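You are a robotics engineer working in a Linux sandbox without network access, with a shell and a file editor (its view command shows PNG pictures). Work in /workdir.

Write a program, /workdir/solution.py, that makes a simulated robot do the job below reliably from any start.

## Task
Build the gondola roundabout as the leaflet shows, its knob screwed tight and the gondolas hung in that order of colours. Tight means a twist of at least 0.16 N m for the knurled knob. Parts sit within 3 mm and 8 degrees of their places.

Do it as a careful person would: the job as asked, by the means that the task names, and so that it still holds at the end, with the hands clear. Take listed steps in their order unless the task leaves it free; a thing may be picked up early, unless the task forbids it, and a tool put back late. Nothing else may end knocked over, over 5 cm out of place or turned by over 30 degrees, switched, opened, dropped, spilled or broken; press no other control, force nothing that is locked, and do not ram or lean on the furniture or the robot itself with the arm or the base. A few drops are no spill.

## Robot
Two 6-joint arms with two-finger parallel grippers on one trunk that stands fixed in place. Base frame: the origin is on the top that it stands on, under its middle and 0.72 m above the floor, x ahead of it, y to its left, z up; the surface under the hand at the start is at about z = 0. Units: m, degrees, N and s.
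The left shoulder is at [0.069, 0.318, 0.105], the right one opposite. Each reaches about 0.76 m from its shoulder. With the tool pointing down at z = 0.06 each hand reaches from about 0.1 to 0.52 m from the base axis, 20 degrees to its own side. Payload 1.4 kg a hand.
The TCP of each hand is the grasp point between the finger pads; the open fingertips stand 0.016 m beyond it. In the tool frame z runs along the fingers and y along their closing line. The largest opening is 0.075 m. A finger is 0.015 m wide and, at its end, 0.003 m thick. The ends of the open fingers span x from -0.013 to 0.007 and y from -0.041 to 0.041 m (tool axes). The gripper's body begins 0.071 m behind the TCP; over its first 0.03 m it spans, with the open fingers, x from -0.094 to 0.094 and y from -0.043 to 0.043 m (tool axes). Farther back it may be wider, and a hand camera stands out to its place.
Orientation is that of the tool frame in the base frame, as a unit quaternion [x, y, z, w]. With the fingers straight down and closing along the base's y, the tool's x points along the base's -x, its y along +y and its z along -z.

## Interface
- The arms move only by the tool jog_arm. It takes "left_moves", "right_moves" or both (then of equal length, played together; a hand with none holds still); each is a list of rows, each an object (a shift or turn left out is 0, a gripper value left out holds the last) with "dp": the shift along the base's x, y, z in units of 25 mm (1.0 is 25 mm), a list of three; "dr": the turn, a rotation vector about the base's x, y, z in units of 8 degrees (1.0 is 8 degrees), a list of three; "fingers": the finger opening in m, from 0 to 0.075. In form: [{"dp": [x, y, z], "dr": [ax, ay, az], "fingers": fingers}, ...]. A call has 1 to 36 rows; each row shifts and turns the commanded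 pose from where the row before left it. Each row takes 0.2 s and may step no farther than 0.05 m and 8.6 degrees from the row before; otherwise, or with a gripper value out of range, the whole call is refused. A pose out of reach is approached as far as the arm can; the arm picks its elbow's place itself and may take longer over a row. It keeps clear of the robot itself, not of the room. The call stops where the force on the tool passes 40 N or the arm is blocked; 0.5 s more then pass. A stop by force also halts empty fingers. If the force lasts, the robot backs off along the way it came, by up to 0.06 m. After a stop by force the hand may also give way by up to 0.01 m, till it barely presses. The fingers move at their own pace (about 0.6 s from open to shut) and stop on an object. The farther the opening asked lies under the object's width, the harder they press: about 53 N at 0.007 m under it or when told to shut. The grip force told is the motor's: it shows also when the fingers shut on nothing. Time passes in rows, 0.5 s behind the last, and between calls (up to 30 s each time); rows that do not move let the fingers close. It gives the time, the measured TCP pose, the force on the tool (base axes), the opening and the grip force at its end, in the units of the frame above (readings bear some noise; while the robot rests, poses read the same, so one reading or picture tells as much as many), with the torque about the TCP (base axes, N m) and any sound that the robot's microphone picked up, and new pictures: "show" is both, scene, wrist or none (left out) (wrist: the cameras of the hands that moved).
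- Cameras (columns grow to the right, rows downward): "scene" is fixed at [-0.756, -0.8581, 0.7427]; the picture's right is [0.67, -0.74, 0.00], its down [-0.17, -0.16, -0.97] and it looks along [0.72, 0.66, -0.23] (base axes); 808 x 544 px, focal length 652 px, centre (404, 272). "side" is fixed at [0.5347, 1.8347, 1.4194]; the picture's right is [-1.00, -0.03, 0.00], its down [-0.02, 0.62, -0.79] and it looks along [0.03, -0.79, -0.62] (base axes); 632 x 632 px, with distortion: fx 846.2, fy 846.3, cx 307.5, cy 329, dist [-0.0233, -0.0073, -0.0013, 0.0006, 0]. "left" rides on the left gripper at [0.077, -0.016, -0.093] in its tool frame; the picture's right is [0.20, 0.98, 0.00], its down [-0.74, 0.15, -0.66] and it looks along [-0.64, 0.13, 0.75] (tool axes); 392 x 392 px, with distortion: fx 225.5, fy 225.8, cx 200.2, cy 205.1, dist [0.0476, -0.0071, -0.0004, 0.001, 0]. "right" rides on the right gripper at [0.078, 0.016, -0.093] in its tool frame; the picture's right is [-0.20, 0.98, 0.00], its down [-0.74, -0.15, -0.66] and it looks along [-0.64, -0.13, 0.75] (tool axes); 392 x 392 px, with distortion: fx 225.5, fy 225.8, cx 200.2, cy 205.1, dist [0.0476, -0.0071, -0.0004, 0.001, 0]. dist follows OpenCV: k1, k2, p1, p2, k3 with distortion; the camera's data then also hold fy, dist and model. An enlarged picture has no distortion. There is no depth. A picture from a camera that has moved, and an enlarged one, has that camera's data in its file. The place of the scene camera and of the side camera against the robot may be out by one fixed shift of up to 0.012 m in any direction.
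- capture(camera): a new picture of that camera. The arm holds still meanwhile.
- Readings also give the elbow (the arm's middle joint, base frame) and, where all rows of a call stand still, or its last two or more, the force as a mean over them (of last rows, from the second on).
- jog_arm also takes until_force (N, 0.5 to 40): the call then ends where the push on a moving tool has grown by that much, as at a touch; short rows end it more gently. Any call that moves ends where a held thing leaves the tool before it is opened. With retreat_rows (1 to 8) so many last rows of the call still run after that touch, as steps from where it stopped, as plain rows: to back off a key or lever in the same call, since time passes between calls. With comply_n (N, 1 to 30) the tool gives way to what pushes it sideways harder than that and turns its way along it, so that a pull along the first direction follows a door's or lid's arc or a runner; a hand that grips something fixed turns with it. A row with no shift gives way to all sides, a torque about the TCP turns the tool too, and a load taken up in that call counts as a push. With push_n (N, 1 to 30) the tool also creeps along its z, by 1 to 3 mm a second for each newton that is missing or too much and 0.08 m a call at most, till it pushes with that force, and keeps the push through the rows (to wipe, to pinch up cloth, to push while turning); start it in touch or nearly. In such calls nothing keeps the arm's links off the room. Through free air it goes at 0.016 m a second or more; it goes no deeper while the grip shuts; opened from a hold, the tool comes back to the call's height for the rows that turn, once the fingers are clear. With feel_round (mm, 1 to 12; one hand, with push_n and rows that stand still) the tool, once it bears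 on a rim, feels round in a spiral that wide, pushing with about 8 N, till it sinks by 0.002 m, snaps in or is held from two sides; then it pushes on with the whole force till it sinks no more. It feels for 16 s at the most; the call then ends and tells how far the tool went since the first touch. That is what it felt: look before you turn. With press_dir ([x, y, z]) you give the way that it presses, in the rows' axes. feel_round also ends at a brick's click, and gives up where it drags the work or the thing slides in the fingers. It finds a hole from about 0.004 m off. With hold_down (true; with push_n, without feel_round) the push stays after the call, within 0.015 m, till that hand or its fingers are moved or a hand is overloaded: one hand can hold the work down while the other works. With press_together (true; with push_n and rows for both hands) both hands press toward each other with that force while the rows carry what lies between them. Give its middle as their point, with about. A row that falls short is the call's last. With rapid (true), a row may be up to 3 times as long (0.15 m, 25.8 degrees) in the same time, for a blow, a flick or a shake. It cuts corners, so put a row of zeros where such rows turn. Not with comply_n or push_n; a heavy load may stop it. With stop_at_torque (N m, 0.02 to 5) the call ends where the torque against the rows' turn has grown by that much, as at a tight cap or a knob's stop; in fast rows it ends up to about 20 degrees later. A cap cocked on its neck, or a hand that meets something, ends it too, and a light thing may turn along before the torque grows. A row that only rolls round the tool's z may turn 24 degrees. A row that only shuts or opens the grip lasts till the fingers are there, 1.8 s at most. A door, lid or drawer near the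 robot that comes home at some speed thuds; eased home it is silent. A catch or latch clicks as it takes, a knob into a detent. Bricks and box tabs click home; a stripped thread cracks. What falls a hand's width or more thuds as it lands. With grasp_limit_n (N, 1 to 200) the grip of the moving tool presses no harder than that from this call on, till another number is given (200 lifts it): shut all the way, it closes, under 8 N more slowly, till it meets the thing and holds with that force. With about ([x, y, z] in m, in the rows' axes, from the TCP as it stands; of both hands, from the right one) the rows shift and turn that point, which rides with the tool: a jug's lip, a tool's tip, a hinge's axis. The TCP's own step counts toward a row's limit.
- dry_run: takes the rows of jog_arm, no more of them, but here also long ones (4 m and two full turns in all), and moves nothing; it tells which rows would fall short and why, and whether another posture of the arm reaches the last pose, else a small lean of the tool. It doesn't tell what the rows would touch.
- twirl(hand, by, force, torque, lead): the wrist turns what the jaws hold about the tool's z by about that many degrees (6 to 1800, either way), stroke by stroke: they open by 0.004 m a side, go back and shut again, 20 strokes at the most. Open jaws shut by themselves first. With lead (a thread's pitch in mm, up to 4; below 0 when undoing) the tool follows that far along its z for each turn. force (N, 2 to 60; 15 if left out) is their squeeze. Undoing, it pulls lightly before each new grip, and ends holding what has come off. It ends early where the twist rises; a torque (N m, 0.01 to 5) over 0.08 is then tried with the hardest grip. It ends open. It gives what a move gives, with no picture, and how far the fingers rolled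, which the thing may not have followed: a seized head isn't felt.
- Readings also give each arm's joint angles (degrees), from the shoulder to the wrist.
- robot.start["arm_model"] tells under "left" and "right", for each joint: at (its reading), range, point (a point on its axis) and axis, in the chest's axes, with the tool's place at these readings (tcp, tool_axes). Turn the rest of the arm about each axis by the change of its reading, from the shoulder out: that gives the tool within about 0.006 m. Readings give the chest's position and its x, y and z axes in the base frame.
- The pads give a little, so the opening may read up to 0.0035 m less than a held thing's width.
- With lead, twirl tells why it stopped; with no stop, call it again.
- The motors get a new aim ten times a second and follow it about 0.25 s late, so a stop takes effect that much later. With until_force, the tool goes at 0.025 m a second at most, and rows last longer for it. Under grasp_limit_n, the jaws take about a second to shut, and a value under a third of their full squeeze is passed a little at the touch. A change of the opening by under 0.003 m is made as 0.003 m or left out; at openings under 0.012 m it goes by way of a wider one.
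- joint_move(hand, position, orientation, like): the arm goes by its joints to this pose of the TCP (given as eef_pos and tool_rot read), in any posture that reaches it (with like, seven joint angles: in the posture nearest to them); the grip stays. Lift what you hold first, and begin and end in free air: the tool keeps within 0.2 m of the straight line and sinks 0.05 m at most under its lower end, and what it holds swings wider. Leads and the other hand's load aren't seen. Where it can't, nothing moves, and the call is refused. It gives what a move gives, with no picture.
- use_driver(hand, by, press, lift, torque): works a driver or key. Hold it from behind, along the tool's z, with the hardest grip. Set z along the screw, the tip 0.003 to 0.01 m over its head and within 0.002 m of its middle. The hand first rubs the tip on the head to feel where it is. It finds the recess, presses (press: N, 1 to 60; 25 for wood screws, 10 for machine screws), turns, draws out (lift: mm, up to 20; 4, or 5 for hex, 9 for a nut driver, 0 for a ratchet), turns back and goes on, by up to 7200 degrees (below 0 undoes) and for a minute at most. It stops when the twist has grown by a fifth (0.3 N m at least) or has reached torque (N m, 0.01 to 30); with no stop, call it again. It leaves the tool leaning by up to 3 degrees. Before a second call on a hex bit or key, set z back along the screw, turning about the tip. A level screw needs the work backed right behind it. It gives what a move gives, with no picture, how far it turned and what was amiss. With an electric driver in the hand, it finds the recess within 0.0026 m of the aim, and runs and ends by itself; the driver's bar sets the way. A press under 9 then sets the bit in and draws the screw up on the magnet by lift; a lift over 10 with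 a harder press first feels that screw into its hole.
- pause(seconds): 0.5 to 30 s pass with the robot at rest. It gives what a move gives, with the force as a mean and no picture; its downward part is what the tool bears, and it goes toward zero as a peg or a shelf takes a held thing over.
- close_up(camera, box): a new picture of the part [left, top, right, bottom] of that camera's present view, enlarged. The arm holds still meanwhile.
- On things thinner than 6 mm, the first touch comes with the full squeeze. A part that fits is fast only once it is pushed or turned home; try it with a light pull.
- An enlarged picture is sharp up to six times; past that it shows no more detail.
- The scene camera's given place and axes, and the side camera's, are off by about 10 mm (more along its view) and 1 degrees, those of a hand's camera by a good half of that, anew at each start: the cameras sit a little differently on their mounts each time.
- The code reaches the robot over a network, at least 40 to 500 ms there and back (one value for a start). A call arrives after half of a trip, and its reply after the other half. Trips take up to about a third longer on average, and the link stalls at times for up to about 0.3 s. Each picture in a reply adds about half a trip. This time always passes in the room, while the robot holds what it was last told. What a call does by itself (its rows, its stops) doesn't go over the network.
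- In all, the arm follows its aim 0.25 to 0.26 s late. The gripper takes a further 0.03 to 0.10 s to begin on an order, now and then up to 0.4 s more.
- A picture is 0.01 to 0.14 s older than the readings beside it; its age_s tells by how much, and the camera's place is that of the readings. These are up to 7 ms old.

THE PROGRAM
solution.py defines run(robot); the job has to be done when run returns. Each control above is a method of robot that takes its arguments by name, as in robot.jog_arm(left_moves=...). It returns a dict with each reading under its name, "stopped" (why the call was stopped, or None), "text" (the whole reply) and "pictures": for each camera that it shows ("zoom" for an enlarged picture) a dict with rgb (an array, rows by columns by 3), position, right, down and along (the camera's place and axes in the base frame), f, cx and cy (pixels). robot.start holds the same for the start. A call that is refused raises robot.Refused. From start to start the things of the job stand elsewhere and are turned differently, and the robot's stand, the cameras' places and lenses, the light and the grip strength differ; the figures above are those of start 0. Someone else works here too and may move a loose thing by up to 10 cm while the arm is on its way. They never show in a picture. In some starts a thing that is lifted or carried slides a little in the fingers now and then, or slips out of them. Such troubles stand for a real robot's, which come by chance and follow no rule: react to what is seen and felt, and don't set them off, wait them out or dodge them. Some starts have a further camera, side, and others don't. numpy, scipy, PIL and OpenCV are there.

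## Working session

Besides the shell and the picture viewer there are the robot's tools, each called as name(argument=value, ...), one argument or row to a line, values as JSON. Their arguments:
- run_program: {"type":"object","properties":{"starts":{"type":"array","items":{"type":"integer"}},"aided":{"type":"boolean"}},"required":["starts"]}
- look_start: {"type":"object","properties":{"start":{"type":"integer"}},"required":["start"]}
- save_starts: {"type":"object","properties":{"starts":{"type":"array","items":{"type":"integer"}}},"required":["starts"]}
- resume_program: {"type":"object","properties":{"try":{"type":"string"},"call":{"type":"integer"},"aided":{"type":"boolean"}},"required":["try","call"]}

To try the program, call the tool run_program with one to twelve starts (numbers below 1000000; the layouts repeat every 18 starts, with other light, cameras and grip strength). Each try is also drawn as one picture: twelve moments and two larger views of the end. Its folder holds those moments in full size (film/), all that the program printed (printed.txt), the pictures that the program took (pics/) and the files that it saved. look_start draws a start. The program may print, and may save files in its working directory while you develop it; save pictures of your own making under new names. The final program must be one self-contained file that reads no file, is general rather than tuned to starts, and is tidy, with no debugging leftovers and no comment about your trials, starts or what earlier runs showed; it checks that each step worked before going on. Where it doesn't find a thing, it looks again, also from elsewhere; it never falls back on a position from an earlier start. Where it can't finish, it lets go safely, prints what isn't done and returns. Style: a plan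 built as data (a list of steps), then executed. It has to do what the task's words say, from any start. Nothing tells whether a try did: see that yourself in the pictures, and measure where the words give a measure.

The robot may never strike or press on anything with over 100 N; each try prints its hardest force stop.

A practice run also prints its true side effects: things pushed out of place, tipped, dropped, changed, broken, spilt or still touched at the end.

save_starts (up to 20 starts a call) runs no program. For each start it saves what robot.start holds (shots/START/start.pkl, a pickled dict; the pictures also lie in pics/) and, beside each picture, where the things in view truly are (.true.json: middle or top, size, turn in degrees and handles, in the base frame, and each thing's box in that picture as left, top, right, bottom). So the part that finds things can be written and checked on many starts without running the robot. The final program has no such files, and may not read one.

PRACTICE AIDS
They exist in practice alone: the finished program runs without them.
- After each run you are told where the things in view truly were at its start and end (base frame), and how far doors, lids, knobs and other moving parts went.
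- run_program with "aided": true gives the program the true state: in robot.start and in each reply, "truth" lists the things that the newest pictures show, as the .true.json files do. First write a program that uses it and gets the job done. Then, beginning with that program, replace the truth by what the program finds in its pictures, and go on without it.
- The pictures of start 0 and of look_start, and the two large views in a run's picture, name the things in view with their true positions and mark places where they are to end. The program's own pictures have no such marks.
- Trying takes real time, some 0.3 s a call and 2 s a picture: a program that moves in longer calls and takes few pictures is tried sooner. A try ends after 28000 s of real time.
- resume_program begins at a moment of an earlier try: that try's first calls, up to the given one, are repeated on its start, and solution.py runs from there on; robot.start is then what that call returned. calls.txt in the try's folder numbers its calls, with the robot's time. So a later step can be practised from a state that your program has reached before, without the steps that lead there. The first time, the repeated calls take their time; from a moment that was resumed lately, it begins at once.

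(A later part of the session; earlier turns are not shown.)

```bash
cd /workdir && cat src/a_geometry.py src/c_shapes.py src/d_parts.py
```

```text
"""Builds the gondola roundabout of the leaflet.

The hands first survey the table, which also calibrates the arms. Then the steps of PLAN are
carried out one by one: a part is found, brought within the left hand's reach and stood upright
if need be, fitted under the eyes of both hand cameras, and checked. Units: m, degrees, N.
"""
import copy
import itertools
import math
from contextlib import suppress
from dataclasses import dataclass, replace
from functools import cached_property, lru_cache

import cv2
import numpy as np
from scipy import ndimage
from scipy.linalg import block_diag
from scipy.sparse.csgraph import dijkstra
from scipy.spatial.distance import cdist
from scipy.spatial.transform import Rotation

MM = 0.001
UP = np.array([0.0, 0.0, 1.0])


class Trouble(Exception):
    """Something did not go as planned; the step may be tried again."""


# ---------------------------------------------------------------- poses (4 x 4 matrices, or stacks of them)

def turn(axis, degrees):
    """A turn about the x (0), y (1) or z (2) axis."""
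    c, s = np.cos(np.radians(degrees)), np.sin(np.radians(degrees))
    i, j = (axis + 1) % 3, (axis + 2) % 3
    pose = np.zeros(np.shape(degrees) + (4, 4)) + np.eye(4)
    pose[..., i, i], pose[..., i, j], pose[..., j, i], pose[..., j, j] = c, -s, s, c
    return pose


def shift(vector):
    pose = np.zeros(np.shape(vector)[:-1] + (4, 4)) + np.eye(4)
    pose[..., :3, 3] = vector
    return pose


def pose_of(position, rotvec=(0, 0, 0)):
    pose = shift(position)
    pose[:3, :3] = cv2.Rodrigues(np.radians(np.asarray(rotvec, float)))[0]
    return pose


def inverse(pose):
    return np.linalg.inv(pose)


def apply(pose, points):
    if np.ndim(points) == 1:
        return pose[..., :3, :3] @ np.asarray(points, float) + pose[..., :3, 3]
    return np.asarray(points, float) @ np.swapaxes(pose[..., :3, :3], -1, -2) + pose[..., None, :3, 3]


def raised(pose, height):
    return shift(np.multiply.outer(height, UP)) @ pose


def difference(start, end):
    """The shift and the rotation vector, in base axes, that lead from one pose to another."""
    rotvec = Rotation.from_matrix(end[:3, :3] @ start[:3, :3].T).as_rotvec(degrees=True)
    return end[:3, 3] - start[:3, 3], rotvec


def moved(pose, by, rotvec=(0, 0, 0)):
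    """The pose shifted, and turned about its own origin, in base axes."""
    result = pose_of((0, 0, 0), rotvec) @ pose
    result[:3, 3] = pose[:3, 3] + by
    return result


def norm(vector):
    return np.sqrt(np.einsum("...i,...i", vector, vector))


def unit(vector):
    return vector / np.maximum(norm(vector), 1e-12)[..., None]


def wrap(degrees, period=360.0):
    return (degrees + period / 2) % period - period / 2


def bearing(vector):
    return np.degrees(np.arctan2(vector[..., 1], vector[..., 0]))


def heading(degrees):
    return turn(2, degrees)[..., :3, 0]


def angle(one, other):
    return np.degrees(np.arccos(np.clip((unit(one) * unit(other)).sum(-1), -1, 1)))


def lean(pose):
    """The angle between a pose's z axis and the vertical."""
    return angle(pose[..., :3, 2], UP)


def upright(position, yaw=0.0):
    return shift(position) @ turn(2, yaw)


def pointing(yaw, tilt):
    """The tool pointing down, its fingers then swung by tilt toward the bearing yaw."""
    return turn(2, yaw) @ turn(1, 180 - np.asarray(tilt))


# ---------------------------------------------------------------- kinematics

UPPER_ARM, FOREARM, WRIST_LINK = 0.264, (0.245, 0.0, 0.06), 0.074
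TCP_FROM_WRIST = np.array([0.0441, 0.0, 0.1662])
LINK_MASSES = (1.47, 0.98, 0.47, 0.4, 0.7)
SAG = np.array([0.0, 0.065, 0.065, 0.4, 0.35, 0.0])  # degrees per N m of gravity load
ARM_SPREAD = np.array([10 * MM] * 3 + [0.8, 0.8, 0.1]      # how far off may be: the arm's stand,
                      + [1, 1, 1, 3, 3, 3]                 # its joints,
                      + [0.8 * MM] * 3 + [0.35] * 3        # its camera on the tool,
                      + [0.3] * 2)                         # and the sag of arm and wrist, as a share


class Kinematics:
    """One arm. Joints: yaw, shoulder, elbow, wrist pitch, wrist swing, roll.

    flange() is the pose that the robot reads; camera() and tool() add what calibration found.
    """

    def __init__(self, side, start):
        self.side, self.sign = side, 1 if side == "left" else -1
        model = start["arm_model"][side]
        self.foot = np.array([*model["point"][0][:2], 0.0]) + start["chest position"]
        ends = [self.joints_of(angles) for angles in np.transpose(model["range"])]
        self.low, self.high = np.min(ends, 0), np.max(ends, 0)
        self.take_mount(start)

    def take_mount(self, reply):
        """Takes the hand camera's place on the tool from a reply that holds its picture."""
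        self.told_mount = inverse(self.flange_read(reply)) @ camera_pose(reply["pictures"][self.side])
        self.camera_in_tool = self.told_mount
        self.set_calibration(np.zeros_like(ARM_SPREAD))

    def set_calibration(self, values):
        """The values are those that ARM_SPREAD lists."""
        self.calibration = values
        stand, self.offsets, mount, sag = np.split(values, (6, 12, 18))
        self.stand = pose_of(self.foot + stand[:3], stand[3:]) @ shift(-self.foot)
        self.mount = moved(self.camera_in_tool, mount[:3], mount[3:])
        self.sag = SAG * (1 + np.repeat(sag, 3))

    def flange_read(self, reply):
        rotvec = Rotation.from_quat(reply[f"{self.side}_tool_rot"]).as_rotvec(degrees=True)
        return pose_of(reply[f"{self.side}_eef_pos"], rotvec)

    def joints_of(self, angles):
        s = self.sign
        return np.array([-s * angles[0], angles[1], angles[3], angles[4], s * (angles[5] - 90), -s * angles[6]])

    def frames(self, q):
        """The frames behind each of the six joints, and the flange."""
        q = np.moveaxis(q, -1, 0)
        yaw = shift(self.foot) @ turn(2, q[0])
        shoulder = yaw @ shift((0.02, 0, 0)) @ turn(1, q[1])
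        elbow = shoulder @ shift((0, 0, UPPER_ARM)) @ turn(1, q[2] - 90)
        pitch = elbow @ shift(FOREARM) @ turn(1, q[3])
        swing = pitch @ shift((WRIST_LINK, 0, 0)) @ turn(2, q[4])
        roll = swing @ turn(0, q[5])
        return yaw, shoulder, elbow, pitch, swing, roll, roll @ (turn(1, 90) @ shift(TCP_FROM_WRIST))

    def flange(self, q):
        return self.frames(q)[-1]

    def flange_joints(self, pose):
        """The joints that give this flange pose, whatever their limits; NaN if out of reach."""
        wrist = apply(pose, -TCP_FROM_WRIST) - self.foot
        yaw = bearing(wrist)
        m = turn(2, -yaw) @ pose
        swing = np.arcsin(np.clip(m[..., 1, 2], -1, 1))
        pitch = np.arctan2(-m[..., 2, 2], m[..., 0, 2])
        roll = np.arctan2(m[..., 1, 0], m[..., 1, 1])
        out = norm(wrist[..., :2]) - 0.02 - WRIST_LINK * np.cos(pitch)
        high = wrist[..., 2] + WRIST_LINK * np.sin(pitch)
        fore = math.hypot(*FOREARM)
        cosine = (out * out + high * high - UPPER_ARM ** 2 - fore ** 2) / (2 * UPPER_ARM * fore)
        bend = np.arccos(np.where(np.abs(cosine) < 1, cosine, np.nan))
        shoulder = np.arctan2(out, high) - np.arctan2(fore * np.sin(bend), UPPER_ARM + fore * cosine)
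        elbow = bend + math.atan2(FOREARM[2], FOREARM[0])
        return np.degrees(np.stack([np.radians(yaw), shoulder, elbow, pitch - shoulder - elbow + math.pi / 2,
                                    swing, roll], -1))

    def slack(self, q):
        """Degrees left to the nearest joint limit, or to a nearly stretched elbow."""
        left = np.minimum(np.minimum(q - self.low, self.high - q).min(-1), (q[..., 2] - 25) / 2)
        return np.nan_to_num(left, nan=-180.0)

    def axes(self, q):
        """A point on each joint's axis, the axes, and the flange."""
        frames = self.frames(q)
        return (np.stack([f[..., :3, 3] for f in frames[:6]], -2),
                np.stack([f[..., :3, k] for f, k in zip(frames, (2, 1, 1, 1, 2, 0))], -2), frames[6])

    def slopes(self, q, point):
        """How a point carried by the tool shifts (m) and turns, per degree of each joint."""
        at, axes, _ = self.axes(q)
        return np.c_[np.radians(np.cross(axes, point - at)), axes].T

    def weight_torques(self, q):
        at, axes, flange = self.axes(q)
        centres = np.concatenate([(at[..., 1:4, :] + at[..., 2:5, :]) / 2, at[..., 4:5, :],
                                  apply(flange, [(-0.044, 0, -0.09)])], -2)
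        carried = np.triu(np.ones((6, 5)), -1) * LINK_MASSES
        lever = carried @ centres - carried.sum(1)[:, None] * at
        return 9.81 * (axes[..., 1] * lever[..., 0] - axes[..., 0] * lever[..., 1])

    def bent(self, q):
        """How far the joints truly are from their readings."""
        return self.offsets + self.sag * self.weight_torques(q)

    def camera(self, q):
        return self.stand @ self.flange(q + self.bent(q)) @ self.mount

    def tool(self, q):
        return self.camera(q) @ inverse(self.camera_in_tool)

    def joints(self, tool):
        """The readings at which the tool truly has this pose; NaN if out of reach."""
        true = self.flange_joints(inverse(self.stand) @ tool @ (self.camera_in_tool @ inverse(self.mount)))
        return true - self.bent(true - self.offsets)


def camera_pose(picture):
    pose = shift(picture["position"])
    axes = np.transpose([picture["right"], picture["down"], picture["along"]])
    pose[:3, :3] = Rotation.from_matrix(axes).as_matrix()
    return pose


# ---------------------------------------------------------------- shapes

@dataclass
class Face:
    corners: np.ndarray   # four, counter-clockwise seen from outside; a triangle repeats one
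    colour: str
    play: float = 0.0     # how far the real outline may lie from this one


def lathe(profile, colour, centre=(0, 0), play=0.0, sides=28):
    """A body of revolution. The profile, (r, z[, colour from here on]) in mm, runs up the outside."""
    angles = np.arange(sides + 1) % sides * 2 * math.pi / sides
    circle = np.c_[np.cos(angles), np.sin(angles)] * (1 + (math.pi / sides) ** 2 / 4)
    rings = [np.c_[circle * r + centre, np.full(sides + 1, z)] * MM for r, z, *_ in profile]
    faces = []
    for point, low, high in zip(profile, rings, rings[1:]):
        colour = point[2] if len(point) > 2 else colour
        faces += [Face(np.array([low[k], low[k + 1], high[k + 1], high[k]]), colour, play * MM)
                  for k in range(sides)]
    return faces


def tube(radius, height, colour, bore=4.75, chamfer=0.8):
    c = chamfer
    return lathe([(bore, c), (bore + c, 0), (radius - c, 0), (radius, c), (radius, height - c),
                  (radius - c, height), (bore + c, height), (bore, height - c, "any"), (bore, c)], colour)


def block(xs, ys, zs, colour, yaw=0.0):
    corners = apply(turn(2, yaw), np.array(list(itertools.product(xs, ys, zs))) * MM)
    sides = ((0, 1, 3, 2), (4, 6, 7, 5), (0, 4, 5, 1), (2, 3, 7, 6), (0, 2, 6, 4), (1, 5, 7, 3))
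    return [Face(corners[list(side)], colour) for side in sides]


class Shape:
    """A surface of flat faces that tells which of its edges and colours a camera would see."""

    def __init__(self, faces, period=0):
        self.period = period   # it looks the same after this turn about z; 0 if it is round
        self.corners = np.array([face.corners for face in faces])
        self.colours = np.array([face.colour for face in faces])
        area = np.cross(self.corners[:, 2] - self.corners[:, 0], self.corners[:, 3] - self.corners[:, 1])
        self.normals, self.areas, self.centres = unit(area), norm(area) / 2, self.corners.mean(1)
        shared = {}
        for number, corners in enumerate(np.round(self.corners, 6)):
            for a, b in zip(map(tuple, corners), map(tuple, np.roll(corners, -1, 0))):
                if a != b:
                    shared.setdefault((min(a, b), max(a, b)), []).append(number)
        self.edges = np.array(list(shared))
        self.beside = np.array([(numbers[0], numbers[-1]) for numbers in shared.values()])
        one, other = self.beside.T
        self.play = np.array([face.play for face in faces])[one]
        self.painted = (one == other) | (self.colours[one] != self.colours[other])
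        self.creased = (self.normals[one] * self.normals[other]).sum(1) < 0.8
        points = self.corners.reshape(-1, 3)
        self.middle = (points.min(0) + points.max(0)) / 2
        self.reach = norm(points - self.middle).max()

    def crossings(self, points, eye):
        """Which of the rays to these points (in the shape's frame) meet a face, and which do before their point."""
        height = ((eye - self.centres) * self.normals).sum(1)
        front = height > 0
        corners, rays = self.corners[front] - eye, (points - eye).astype(np.float32)
        walls = np.cross(np.roll(corners, -1, 1), corners).astype(np.float32)
        meet = rays @ walls[:, 0].T >= 0
        for k in (1, 2, 3):
            meet &= rays @ walls[:, k].T >= 0
        before = -(rays - 0.6 * MM * unit(rays)) @ self.normals[front].T.astype(np.float32) > height[front]
        return meet.any(1), (meet & before).any(1)

    def hides(self, points, eye):
        return self.crossings(points, eye)[1]

    def outline(self, eye, count):
        """About count points on the visible edges: place, direction, weight and play."""
        front = (((eye - self.centres) * self.normals).sum(1) > 0)[self.beside]
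        visible = (front[:, 0] != front[:, 1]) | ((self.painted | self.creased) & front.any(1))
        run = self.edges[:, 1] - self.edges[:, 0]
        which, share = spread_evenly(norm(np.cross(run, unit(self.edges[:, 0] - eye))) * visible, int(count * 1.4))
        points = self.edges[which, 0] + run[which] * share[:, None]
        inner, behind = self.crossings(points + 0.1 * MM * self.normals[self.beside[which]].sum(1), eye)
        weights = np.where(inner & ~self.painted[which], 0.3, 1.0)
        return [values[~behind] for values in (points, unit(run[which]), weights, self.play[which])]

    def skin(self, eye, count):
        """About count points on the visible faces, and their colours."""
        facing = np.maximum((unit(eye - self.centres) * self.normals).sum(1) - 0.2, 0)
        which, u = spread_evenly(self.areas * facing * (self.colours != "any"), count)
        u, v = 0.1 + 0.8 * u[:, None], 0.1 + 0.8 * (np.arange(count) * 0.618 % 1)[:, None]
        a, b, c, d = self.corners[which].transpose(1, 0, 2)
        points = (a * (1 - u) + b * u) * (1 - v) + (d * (1 - u) + c * u) * v
        seen = ~self.hides(points, eye)
        return points[seen], self.colours[which[seen]]


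def spread_evenly(sizes, count):
    """Deals count marks over pieces of these sizes: each mark's piece, and how far into it."""
    ends = np.cumsum(sizes)
    marks = (np.arange(count) + 0.5) / count * ends[-1]
    which = np.searchsorted(ends, marks)
    return which, 1 - (ends[which] - marks) / np.maximum(sizes[which], 1e-12)


# ---------------------------------------------------------------- the parts (lengths in mm)

COLOURS = {  # hue, saturation, value
    "red": ((-10, 10), (0.55, 1), (0.22, 1)),
    "orange": ((15, 27), (0.77, 1), (0.35, 1)),
    "yellow": ((36, 52), (0.7, 1), (0.32, 1)),
    "green": ((72, 135), (0.35, 0.75), (0.12, 0.8)),
    "blue": ((212, 238), (0.42, 0.85), (0.16, 0.8)),
    "purple": ((275, 315), (0.36, 0.75), (0.16, 0.8)),
    "brown": ((14, 23), (0.42, 0.75), (0.18, 0.56)),
    "wood": ((27, 36), (0.38, 0.68), (0.3, 1)),
    "brass": ((33, 48), (0.68, 1), (0.28, 1)),
    "cream": ((26, 46), (0.18, 0.37), (0.35, 1)),
    "white": ((0, 360), (0, 0.2), (0.6, 1)),
    "grey": ((-10, 60), (0.04, 0.25), (0.12, 0.58)),
    "dark": ((0, 360), (0, 1), (0, 0.3)),
    "felt": ((0, 360), (0, 0.25), (0.2, 0.55)),
    "steel": ((0, 360), (0, 0.65), (0, 1)),
    "any": ((0, 360), (0, 1), (0, 1)),
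}


@dataclass
class Solid:
    """A cylinder or a box that has to be kept clear of."""
    pose: np.ndarray
    half: np.ndarray
    round: bool

    def at(self, pose):
        return Solid(pose @ self.pose, self.half, self.round)

    @property
    def corners(self):
        return apply(self.pose, np.array(list(itertools.product((-1, 1), repeat=3))) * self.half)

    def distances(self, points):
        local = np.abs((points - self.pose[:3, 3]) @ self.pose[:3, :3])
        if self.round:
            local[:, 0], local[:, 1] = np.hypot(local[:, 0], local[:, 1]), -1.0
        over = local - self.half
        return norm(np.maximum(over, 0)) + np.minimum(over.max(1), 0)


def drum(radius, bottom, top, centre=(0, 0)):
    return Solid(shift(np.array([*centre, (bottom + top) / 2]) * MM),
                 np.array([radius, radius, (top - bottom) / 2]) * MM, True)


def box(xs, ys, zs, yaw=0.0):
    ends = np.array([xs, ys, zs]) * MM
    return Solid(turn(2, yaw) @ shift(ends.mean(1)), np.ptp(ends, axis=1) / 2, False)


@dataclass(eq=False)
class Kind:
    """A kind of thing. Its frame stands in the middle of its foot, z up."""
    shape: Shape
    colour: str
    solids: list
    radius: float
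    height: float
    lying: tuple = None     # when it lies: the angle of its axis, the height of its foot's middle
    grips: tuple = ()       # the heights at which the pads may hold it, and its widths there
    sure: float = 0.42      # a fit with this score leaves no doubt
    reversible: bool = False
    steady: bool = True     # it may be stood on the table
    wobbles: bool = False   # fitted, it may still tip and spin

    @cached_property
    def spot(self):
        """The middle of what has its colour."""
        own = self.shape.colours == self.colour
        return np.average(self.shape.centres[own], 0, self.shape.areas[own]) * UP

    @cached_property
    def balls(self):
        """Small balls spread evenly over its surface."""
        points = np.r_[self.shape.edges[:, 0], self.shape.edges.mean(1)]
        chosen = points[:1]
        while len(chosen) < 60:
            chosen = np.r_[chosen, [points[cdist(points, chosen).min(1).argmax()]]]
        return np.c_[chosen, np.zeros(len(chosen))]


PLATE_TOP, MAST_TOP, SOCKET_DEPTH, SOCKET_OFFSET = 21, 178, 12, 78
SOCKETS = {"near right": (-1, -1, "blue"), "near left": (-1, 1, "red"),
           "far right": (1, -1, "green"), "far left": (1, 1, "green")}


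def base_kind():
    top = PLATE_TOP + 0.2
    faces = block((-100, 100), (-100, 100), (2.8, PLATE_TOP), "white")
    faces += lathe([(4, PLATE_TOP), (4, MAST_TOP - 1), (3, MAST_TOP), (0, MAST_TOP)], "steel", sides=16)
    for x, y, colour in SOCKETS.values():
        faces += lathe([(12.95, top), (5.3, top)], colour, (x * SOCKET_OFFSET, y * SOCKET_OFFSET), sides=20)
    return Kind(Shape(faces, 360), "white", [box((-100, 100), (-100, 100), (0, PLATE_TOP)), drum(4, 0, MAST_TOP)],
                100, PLATE_TOP)


TRAY_X, TRAY_Y, TRAY_TOP = (-129, 147), (-591, 390), 9
HOLDERS, HOLDER_HEIGHT = [(105, 151.4 + 68 * k) for k in range(4)], 10


def tray_kind():
    """The tray with its peg holders. Its frame lies on the felt, where the base is set out."""
    (x0, x1), (y0, y1), rim = TRAY_X, TRAY_Y, 5
    felt = np.array([(x0 + rim, y0 + rim, 0), (x1 - rim, y0 + rim, 0), (x1 - rim, y1 - rim, 0), (x0 + rim, y1 - rim, 0)])
    faces = [Face(felt * MM, "felt")]
    for centre in HOLDERS:
        faces += lathe([(12, 0), (12, HOLDER_HEIGHT), (5.7, HOLDER_HEIGHT)], "wood", centre, sides=20)
    solids = [drum(12, 0, HOLDER_HEIGHT, centre) for centre in HOLDERS]
    return Kind(Shape(faces, 360), "felt", solids, 0, 0)


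FORK = [((57.5, 66), (-10, 10), (0, 11))] + [(xs, ys, (0, top)) for xs, top in (((66, 86.5), 8), ((86.5, 91), 10.7))
                                             for ys in ((4, 10), (-10, -4))]


def wheel_sector(yaw):
    """The faces of one fork with its spoke and its sixth of the rim."""
    rim = lathe([(49.6, 0), (57, 0), (57, 7.5), (49.6, 7.5), (49.6, 0)], "dark", sides=36)
    return ([face for face in rim if abs(wrap(bearing(face.corners.mean(0)) - yaw)) < 30]
            + [face for ends in FORK + [((14, 49.6), (-4.8, 4.8), (0, 7.3))] for face in block(*ends, "grey", yaw)])


def wheel_kind():
    faces, solids = tube(15, 24, "grey"), [drum(15, 0, 24), drum(57, 0, 7.5)]
    for yaw in range(0, 360, 60):
        faces += wheel_sector(yaw)
        solids += [box(*ends, yaw) for ends in FORK]
    return Kind(Shape(faces, 60), "grey", solids, 91, 24, grips=((19, 30),), sure=0.3, wobbles=True)


def tube_kind(radius, height, colour, grip):
    return Kind(Shape(tube(radius, height, colour)), colour, [drum(radius, 0, height)], radius, height,
                lying=(90, radius), grips=((grip, 2 * radius),), sure=0.6 if radius > 20 else 0.47, reversible=True)


def roof_kind():
    profile = [(4.7, 0), (29, 0), (29, 3), (12, 12), (12, 21.2), (11.2, 22), (5.5, 22), (4.7, 21.2, "any"), (4.7, 0)]
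    return Kind(Shape(lathe(profile, "brown")), "brown", [drum(29, 0, 6), drum(22, 0, 10), drum(12, 0, 22)],
                29, 22, grips=((20.5, 24),))


def knob_kind():
    profile = [(0, 0, "any"), (4, 0, "red"), (14.8, 0), (14.8, 12), (13.8, 12.3), (11.8, 18), (0, 18.5)]
    return Kind(Shape(lathe(profile, "red", play=0.25)), "red", [drum(15, 0, 18)], 15, 18,
                lying=(90, 14.5), grips=((11, 29.5),))


FLAG_THICKNESS = 9


def flag_kind(colour):
    faces = lathe([(0, 0), (3.2, 0), (4, 0.8), (4, 63.3), (3.3, 64), (0, 64)], "wood", sides=16)
    faces += block((-4.4, 4.4), (-12.9, 12.9), (42, 61.6), colour)
    return Kind(Shape(faces, 180), colour, [drum(4, 0, 64), box((-4.5, 4.5), (-13, 13), (42, 62))], 13, 64,
                lying=(90, 4.3), grips=((54, 26),), steady=False)


def fir_kind():
    profile = [(0, 0), (3.2, 0), (4, 0.8), (4, 22, "green"), (11.5, 22), (11.5, 27.5), (15, 29.3), (10, 40),
               (12.5, 41.4), (7.2, 52.8), (8.9, 53.5), (3, 69), (0, 69)]
    return Kind(Shape(lathe(profile, "wood", play=0.2, sides=20)), "green",
                [drum(4, 0, 22), drum(15, 22, 39), drum(12.5, 39, 53), drum(9, 53, 69)], 15, 69,
                lying=(102, 21), grips=((31, 30),), steady=False)


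def gondola_kind(colour):
    body = [(0, 0), (13, 0), (16.8, 4.7), (17.5, 16, "dark"), (17.5, 26, colour), (16.5, 30), (14.3, 34), (0, 39)]
    head = [(0, 60), (7, 60), (7.8, 60.8), (7.8, 73.2), (7, 74), (0, 74)]
    faces = (lathe(body, colour, play=1.2, sides=20) + lathe([(2.5, 38), (2.5, 60)], "steel", sides=12)
             + lathe(head, colour, sides=20))
    return Kind(Shape(faces), colour, [drum(17.5, 0, 38), drum(2.4, 38, 60), drum(7.8, 60, 74)], 17, 74,
                lying=(90, 17), grips=((71.5, 15.6), (20, 36)))


KINDS = {  # the most telling ones first
    "tray": tray_kind(),
    "base": base_kind(),
    **{f"{colour} gondola": gondola_kind(colour)
       for colour in ("blue", "yellow", "red", "purple", "orange", "green")},
    "wheel": wheel_kind(),
    "fir": fir_kind(),
    "knob": knob_kind(),
    "short sleeve": tube_kind(10, 24, "red", 17),
    **{f"{colour} flag": flag_kind(colour) for colour in ("blue", "red")},
    "roof": roof_kind(),
    "house": tube_kind(26, 30, "cream", 22),
    "long sleeve": tube_kind(12, 36, "wood", 28),
    "ring": tube_kind(13, 9, "brass", 10),
}


@dataclass(eq=False)
class Thing:
    name: str
    kind: Kind
    pose: np.ndarray = None   # None while it is in a hand or has not been found
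    on: "Thing" = None        # what carries it, once it is fitted

    @property
    def middle(self):
        return apply(self.pose, self.kind.shape.middle)

    @property
    def solids(self):
        return [solid.at(self.pose) for solid in self.kind.solids]
```

```bash
cd /workdir && cat src/b_views.py src/e_fitting.py
```

```text
# ---------------------------------------------------------------- the robot's body (lengths in mm)

WIDE = 75 * MM
PINCH = np.array([0, 0, 10 * MM])    # the point between the pads that goes on a part's axis
# Cross-sections of a finger in the tool frame: z, x of its back edge, x of its front edge, thickness.
FINGER = np.array([(16, -5.5, 6, 2.9), (-12.5, -27.8, 7.7, 6.7), (-32, -43.5, 8.5, 14),
                   (-45, -66, 8.5, 21), (-53, -94, 8.5, 26), (-70, -94, 8.5, 27)])
GRIPPER_PLATE = np.array(list(itertools.product((-94, 8), (-46, 46), (-87, -62))))


def finger_rings(side, opening):
    """The corners of the cross-sections of the finger on one side (1 or -1)."""
    rings = [[(front, 0, z), (front, side * thick, z), (back, side * thick, z), (back, 0, z)][::side]
             for z, back, front, thick in FINGER]
    return np.array(rings) * MM + (0, side * opening / 2, 0)


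def gripper_blocks(opening):
    """The corners of convex blocks that make up the fingers and their plate."""
    fingers = [finger_rings(side, opening) for side in (-1, 1)]
    return [GRIPPER_PLATE * MM] + [np.r_[a, b] for rings in fingers for a, b in zip(rings, rings[1:])]


def balls(start, end, radius, count):
    """A row of balls, each as x, y, z, radius."""
    return np.c_[np.linspace(start, end, count), np.full(count, radius)] * MM


def finger_balls():
    rows = []
    for z in (14.5, 10.5, 6, 1, -5, -12, -20, -30, -42, -58):
        back, front, thick = (np.interp(-z, -FINGER[:, 0], column) for column in FINGER[:, 1:].T)
        r = thick / 2
        rows.append(balls((back + r, r, z), (front - r, r, z), r, 3 if z > 10 else 5))
    return np.concatenate(rows)


FINGER_BALLS = finger_balls()
UPPER_ARM_BALLS = balls((0, 0, 30), (0, 0, 264), 50, 6)
FOREARM_BALLS = balls((50, 0, 60), (245, 0, 60), 42, 6)
HAND_BALLS = np.concatenate([balls((-81, y, -75), (-5, y, -75), 16, 4) for y in (-34, -11, 11, 34)]
                            + [balls((-44, 0, -105), (-44, 0, -135), 34, 2)])
WRIST_BALLS = balls((74, 0, 0), (74, 0, 60), 42, 2)
LEFT_CAMERA_BALLS = np.r_[balls((-10, -4, -122), (65, -15, -114), 11, 6), balls((86, -18, -104), (86, -18, -104), 24, 1)]


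def placed(pose, some_balls):
    centres = apply(pose, some_balls[..., :3])
    return np.concatenate([centres, np.broadcast_to(some_balls[..., 3:], centres.shape[:-1] + (1,))], -1)


def link_balls(kin, q):
    frames = [kin.stand @ frame for frame in kin.frames(q + kin.offsets)]
    return np.concatenate([placed(frames[1], UPPER_ARM_BALLS), placed(frames[2], FOREARM_BALLS),
                           placed(frames[3], WRIST_BALLS)], -2)


def hand_balls(kin, opening):
    """The hand in the tool frame: camera, body and fingers."""
    finger = FINGER_BALLS + (0, opening / 2, 0, 0)
    return np.r_[LEFT_CAMERA_BALLS * (1, kin.sign, 1, 1), HAND_BALLS, finger, finger * (1, -1, 1, 1)]


# ---------------------------------------------------------------- pictures

class View:
    """A picture with its camera. Hand cameras are placed by the calibrated kinematics."""

    def __init__(self, picture, kin=None, opening=0.0):
        self.rgb = np.ascontiguousarray(picture["rgb"], np.uint8)
        self.size = np.array(self.rgb.shape[1::-1])
        self.focal = np.array([picture["f"], picture.get("fy", picture["f"])])
        self.centre = np.array([picture["cx"], picture["cy"]]) - 0.5
        self.dist = np.array(picture["dist"], float) if "dist" in picture else None
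        self.kin, self.opening = kin, opening
        self.pose = camera_pose(picture)
        self.clear = np.ones(self.rgb.shape[:2], np.uint8)
        if kin:
            self.q = kin.flange_joints(self.pose @ inverse(kin.told_mount))
            self.place()

    def place(self):
        self.pose = self.kin.camera(self.q)
        self.tool = self.pose @ inverse(self.kin.camera_in_tool)

    def hide(self, blocks, margin):
        """Marks what these convex blocks cover, and margin pixels round it, as not to be used."""
        covered = np.zeros_like(self.clear)
        for corners in blocks:
            if self.depth(corners).min() > 0.01:
                outline = np.clip(self.project(corners), -20000, 20000).round().astype(np.int32)
                cv2.fillConvexPoly(covered, cv2.convexHull(outline), 1)
        self.clear[cv2.distanceTransform(1 - covered, cv2.DIST_L2, 3) <= margin] = 0

    def hide_balls(self, some_balls):
        for ball in some_balls[self.depth(some_balls[:, :3]) > 0.03]:
            across = np.cross(unit(ball[:3] - self.pose[:3, 3]), heading(np.arange(0, 360, 30)) @ self.pose[:3, :3].T)
            outline = np.clip(self.project(ball[:3] + unit(across) * (ball[3] + 3 * MM)), -20000, 20000)
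            cv2.fillConvexPoly(self.clear, cv2.convexHull(outline.round().astype(np.int32)), 0)

    def hide_own_gripper(self, margin):
        """margin is in metres at the fingertips."""
        self.clear[:] = 1
        self.hide([apply(self.tool, block) for block in gripper_blocks(self.opening)],
                  margin / 0.12 * self.focal[0])

    def depth(self, points):
        return (np.asarray(points, float) - self.pose[:3, 3]) @ self.pose[:3, 2]

    def project(self, points):
        local = (np.asarray(points, float) - self.pose[:3, 3]) @ self.pose[:3, :3]
        flat = local[..., :2] / np.maximum(local[..., 2:], 1e-4)
        if self.dist is not None:
            k1, k2, p1, p2 = self.dist[:4]
            near = np.clip(flat, -1.2, 1.2)
            x, y = near[..., 0], near[..., 1]
            r2 = x * x + y * y
            flat = flat * (1 + k1 * r2 + k2 * r2 * r2)[..., None] + np.stack(
                [2 * p1 * x * y + p2 * (r2 + 2 * x * x), p1 * (r2 + 2 * y * y) + 2 * p2 * x * y], -1)
        return flat * self.focal + self.centre

    def local_rays(self, pixels):
        flat = (np.reshape(pixels, (-1, 2)).astype(float) - self.centre) / self.focal
        if self.dist is not None:
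            flat = cv2.undistortPoints(flat[:, None], np.eye(3), self.dist)[:, 0]
        return unit(np.c_[flat, np.ones(len(flat))])

    def on_level(self, pixels, height):
        """Where the rays of these pixels meet a level plane."""
        rays = self.local_rays(pixels) @ self.pose[:3, :3].T
        return self.pose[:3, 3] + rays * ((height - self.pose[2, 3]) / np.minimum(rays[:, 2:], -1e-3))

    def shows(self, pixels, border=1):
        inside = ((pixels >= border) & (pixels <= self.size - 1 - border)).all(-1)
        index = np.clip(pixels, 0, self.size - 1).round().astype(int)
        return inside & (self.clear[index[..., 1], index[..., 0]] > 0)

    def scale(self, point):
        """Pixels per metre at a point."""
        return self.focal[0] / max(self.depth(point), 0.02)


def sample(image, pixels):
    """Interpolated values of an image at an array of pixel positions."""
    flat = np.reshape(pixels, (-1, 2)).astype(np.float32)
    width = 1024
    grid = np.resize(flat, (-(-len(flat) // width), width, 2))
    values = cv2.remap(image, grid, None, cv2.INTER_LINEAR, borderMode=cv2.BORDER_REPLICATE)
    return values.reshape(grid.shape[0] * width, -1)[:len(flat)].reshape(pixels.shape[:-1] + image.shape[2:])


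# ---------------------------------------------------------------- finding shapes in pictures

NEUTRAL = 0.25
LINEAR_LIGHT = np.linspace(0, 1, 256, dtype=np.float32) ** 2.2
OPPONENTS = np.array([(16, 34, 6), (40, -60, 20), (20, 40, -60)], np.float32)


@lru_cache(8)
def gradients(view):
    """The gradients of lightness and tint along x and y, in units of the picture's grain."""
    light = cv2.GaussianBlur(cv2.LUT(view.rgb, LINEAR_LIGHT), (0, 0), 0.9)
    gain = (cv2.dilate(light, np.ones((7, 7))) + 0.01) ** -0.55
    dx, dy = (cv2.transform(cv2.Scharr(light, -1, *order, scale=1 / 32) * gain, OPPONENTS) for order in ((1, 0), (0, 1)))
    grain = 0.35 + 2 * float(np.percentile(norm(dx[::3, ::3]), 35))
    return dx / grain, dy / grain


def edge_strength(across, along):
    """0 to 1, from the gradient's size across an expected edge and along it."""
    excess = np.maximum(across - 1.5 * along, 0)
    return excess ** 2 / (excess ** 2 + 1.0)


def as_evidence(view, likeness):
    """A map from 0 to 1 as hundredths over NEUTRAL; hidden pixels tell nothing."""
    return ((likeness - NEUTRAL) * 100 * view.clear).astype(np.int8)


@lru_cache(24)
def edge_maps(view, blur):
    """For eight directions, the evidence of an edge of that direction at or near each pixel."""
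    dx, dy = gradients(view)
    xx, xy, yy = (np.einsum("ijk,ijk->ij", a, b) for a, b in ((dx, dx), (dx, dy), (dy, dy)))
    sizes = [np.sqrt(np.abs(xx * c * c + 2 * xy * c * s + yy * s * s)) for c, s, _ in heading(np.arange(8) * 22.5).tolist()]
    maps = []
    for k, across in enumerate(sizes):
        crest = across >= 1.05 * cv2.GaussianBlur(across, (0, 0), 1.5)
        strength = edge_strength(across, sizes[k - 4]) * crest
        strength = cv2.dilate(strength, cv2.getStructuringElement(cv2.MORPH_ELLIPSE, (2 * blur + 1,) * 2))
        maps.append(as_evidence(view, cv2.GaussianBlur(strength, (0, 0), 0.5 + 0.6 * blur)))
    return maps


@lru_cache(100)
def colour_map(view, colour):
    """The evidence that each pixel has a colour of COLOURS."""
    hsv = cv2.cvtColor(cv2.GaussianBlur(view.rgb, (0, 0), 0.7), cv2.COLOR_RGB2HSV_FULL)
    low, high = np.transpose(COLOURS[colour])
    away = np.arange(256)[:, None] * (360 / 256, 1 / 255, 1 / 255) - (low + high) / 2
    off = np.maximum(np.abs(wrap(away)) - (high - low) / 2, 0) / (4.0, 0.07, 0.08)
    hue, saturation, value = cv2.split(cv2.LUT(hsv, np.exp(-off[None] ** 2 / 2).astype(np.float32)))
    glare = 0.7 * (view.rgb[..., 1] > 240) * (colour in ("wood", "brass", "cream"))
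    return as_evidence(view, np.maximum(hue * saturation * value, glare))


def eye_in(pose, view):
    return apply(inverse(pose), view.pose[:3, 3])


def hidden(view, points, others):
    """Which points lie behind the camera or behind one of the other (shape, pose) pairs."""
    eye = view.pose[:3, 3]
    behind = view.depth(points) < 0.02
    for shape, pose in others:
        near = ~behind & (norm(np.cross(unit(points - eye), apply(pose, shape.middle) - eye)) < shape.reach)
        if near.any():
            behind[near] = shape.hides(apply(inverse(pose), points[near]), eye_in(pose, view))
    return behind


def unhidden(view, points, others):
    seen = view.shows(view.project(points), 3)
    seen[seen] = ~hidden(view, points[seen], others)
    return seen


def edge_marks(view, shape, pose, count):
    """Outline points of a shape with their pixels, the normals there, weights and play."""
    points, runs, weights, play = shape.outline(eye_in(pose, view), count)
    pixels = view.project(apply(pose, points))
    along = unit(view.project(apply(pose, points + runs * MM)) - pixels)
    return points, pixels, np.c_[-along[:, 1], along[:, 0]], weights, play


def direction_bins(normals):
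    return np.round(np.arctan2(normals[:, 1], normals[:, 0]) / (math.pi / 8)).astype(int) % 8


def slide(view, shape, pose, shifts, others=(), blur=0):
    """How well the shape matches the picture when it is moved by each of these shifts."""
    middle = apply(pose, shape.middle)
    offsets = view.project(middle + shifts) - view.project(middle)
    span = int(min(np.abs(offsets).max() + 2, 160))
    points, pixels, normals, weights, _ = edge_marks(view, shape, pose, 110 + 200 * (shape.reach * view.scale(middle) > 220))
    skin, colours = shape.skin(eye_in(pose, view), 30)
    edges = edge_maps(view, blur)
    groups = ((points, pixels, [edges[k] for k in direction_bins(normals)], weights),
              (skin, view.project(apply(pose, skin)), [colour_map(view, c) for c in colours], np.ones(len(skin))))
    scores = []
    for points, pixels, images, weights in groups:
        total = np.zeros((2 * span + 1,) * 2, np.float32)
        for k in np.flatnonzero(~hidden(view, apply(pose, points), others)):
            low = pixels[k].round().astype(int) - span
            (u0, v0), (u1, v1) = np.maximum(low, 0), np.minimum(low + len(total), view.size)
            if u0 < u1 and v0 < v1:
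                total[v0 - low[1]:v1 - low[1], u0 - low[0]:u1 - low[0]] += (
                    np.float32(weights[k]) * images[k][v0:v1, u0:u1])
        scores.append(NEUTRAL + total / (100 * max(weights.sum(), 1e-6)))
    return sample(scores[0] * (0.25 + 0.75 * scores[1]), offsets + span)


@dataclass
class Edges:
    """Edges found in one picture: for outline points, a pixel and the normal of the edge there."""
    view: View
    points: np.ndarray
    pixels: np.ndarray
    normals: np.ndarray
    strength: np.ndarray
    weights: np.ndarray
    noise: np.ndarray
    trust: np.ndarray = None

    def misses(self, pose):
        """In units of the expected noise."""
        return ((self.view.project(apply(pose, self.points)) - self.pixels) * self.normals).sum(1) / self.noise

    def weigh(self, pose):
        """Trusts each edge by how well it agrees with this pose."""
        self.trust = 0.5 * np.sqrt(self.weights * self.strength) / (1 + (self.misses(pose) / 1.5) ** 2)
        return self

    def equations(self, pose, centre):
        """Weighted misses, and their slopes with a shift of the shape and a turn about centre."""
        misses = self.misses(pose)
        slopes = np.transpose([self.misses(shift(step) @ pose) - misses for step in np.eye(3) * 1e-5]) / 1e-5
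        levers = apply(pose, self.points) - centre
        return np.c_[slopes, np.radians(np.cross(levers, slopes))] * self.trust[:, None], misses * self.trust


def find_edges(view, shape, pose, tolerance, others=(), count=300):
    """Takes for each outline point the likeliest edge across it, within about tolerance (m)."""
    marks = edge_marks(view, shape, pose, count)
    seen = unhidden(view, apply(pose, marks[0]), others)
    points, pixels, normals, weights, play = (values[seen] for values in marks)
    if not len(points):
        return Edges(view, points, pixels, normals, weights, weights, play)
    noise = np.clip(np.hypot(tolerance, play) * view.focal[0] / view.depth(apply(pose, points)), 0.6, 16)
    steps = np.arange(-int(2.5 * noise.max()) - 2, int(2.5 * noise.max()) + 3)
    lines = pixels[:, None] + steps[:, None] * normals[:, None]
    dx, dy = (sample(g, lines) for g in gradients(view))
    nx, ny = normals[:, 0, None, None], normals[:, 1, None, None]
    across = norm(dx * nx + dy * ny)
    strength = edge_strength(across, norm(dy * nx - dx * ny)) * view.shows(lines)
    before, here, after = across[:, :-2], across[:, 1:-1], across[:, 2:]
    strength = strength[:, 1:-1] * (here > before) * (here >= after)
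    best = (strength * here ** 0.3 * np.exp(-0.5 * (steps[1:-1] / (1.5 * noise[:, None])) ** 2)).argmax(1)
    pick = np.arange(len(best)), best
    curve = np.minimum(before[pick] - 2 * here[pick] + after[pick], -1e-6)
    offset = steps[1:-1][best] + np.clip(0.5 * (before[pick] - after[pick]) / curve, -0.5, 0.5)
    return Edges(view, points, pixels + offset[:, None] * normals, normals, strength[pick], weights, noise)


@dataclass
class Fit:
    pose: np.ndarray
    edges: float       # share of the visible outline that was found
    colour: float      # share of the visible surface that has its colour
    shown: float       # how many whole outlines the pictures show between them
    found: list

    @property
    def score(self):
        return self.edges * (0.25 + 0.75 * self.colour) * min(1.0, self.shown / 0.3)


def spin_lock(shape, pose):
    """A stiffness that keeps a round shape from spinning about its own axis while it is fitted."""
    axis = np.r_[0, 0, 0, pose[:3, 2]]
    return np.outer(axis, axis) * (0.0 if shape.period else 1e4)


def fit(views, shape, pose, spread, others=(), prior=None, tolerance=1.2 * MM, count=300, rounds=5):
    """Refines a pose on the edges in these pictures.

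    spread tells how far it may be from the prior: along x, y, z (m) and about them (degrees).
    """
    prior = pose if prior is None else prior
    stiffness, middle = 1 / np.array(spread, float) ** 2, shift(shape.middle)
    for width in np.geomspace(tolerance, 0.15 * MM, rounds):
        found = [find_edges(view, shape, pose, width, others, count) for view in views]
        for _ in range(2):
            matrix = np.diag(stiffness) + spin_lock(shape, pose)
            pull = stiffness * np.concatenate(difference(prior @ middle, pose @ middle))
            for edges in found:
                slopes, misses = edges.weigh(pose).equations(pose, apply(pose, shape.middle))
                matrix, pull = matrix + slopes.T @ slopes, pull + slopes.T @ misses
            step = -np.linalg.solve(matrix, pull)
            pose = moved(pose @ middle, step[:3], step[3:]) @ inverse(middle)
    return rate(shape, pose, found, others, count)


def rate(shape, pose, found, others, count):
    hits = sum((e.weights * e.strength * (np.abs(e.misses(pose)) < 2)).sum() for e in found)
    likeness = []
    for view in (edges.view for edges in found):
        skin, colours = shape.skin(eye_in(pose, view), 40)
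        seen = unhidden(view, apply(pose, skin), others)
        pixels = view.project(apply(pose, skin[seen])).round().astype(int)
        likeness += [NEUTRAL + colour_map(view, c)[v, u] / 100 for c, (u, v) in zip(colours[seen], pixels)]
    return Fit(pose, hits / max(sum(e.weights.sum() for e in found), 1.0),
               float(np.mean(likeness)) if likeness else 0.0, sum(len(e.points) for e in found) / count, found)


def fit_together(views, shapes, poses, spreads, others, tolerance):
    """Fits several shapes at once, while each camera may shift across its view. Returns a Fit for each."""
    poses, counts = list(poses), [260 if shape.reach < 0.06 else 800 for shape in shapes]
    stiffness = 1 / np.r_[np.ravel(spreads), [MM] * 2 * len(views)] ** 2
    change, first = np.zeros(len(stiffness)), 6 * len(shapes)

    def rest(number):
        return [pair for k, pair in enumerate(zip(shapes, poses)) if k != number] + others

    for width in np.geomspace(tolerance, 0.15 * MM, 6):
        found = [[find_edges(view, shape, poses[k], width, rest(k), counts[k]) for view in views]
                 for k, shape in enumerate(shapes)]
        for _ in range(2):
            matrix, pull = np.diag(stiffness), stiffness * change
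            for (k, shape), (v, view) in itertools.product(enumerate(shapes), enumerate(views)):
                own, misses = found[k][v].weigh(poses[k]).equations(poses[k], apply(poses[k], shape.middle))
                slopes = np.c_[own, -own[:, :3] @ view.pose[:3, :2]]
                used = np.r_[6 * k + np.arange(6), first + 2 * v + np.arange(2)]
                matrix[np.ix_(used, used)] += slopes.T @ slopes
                pull[used] += slopes.T @ misses
            step = -np.linalg.solve(matrix, pull)
            change += step
            poses = [moved(pose @ shift(shape.middle), *own) @ shift(-shape.middle)
                     for shape, pose, own in zip(shapes, poses, step[:first].reshape(-1, 2, 3))]
            for view, across in zip(views, step[first:].reshape(-1, 2)):
                view.pose = moved(view.pose, view.pose[:3, :2] @ across)
    return [rate(shape, poses[k], found[k], rest(k), counts[k]) for k, shape in enumerate(shapes)]
```

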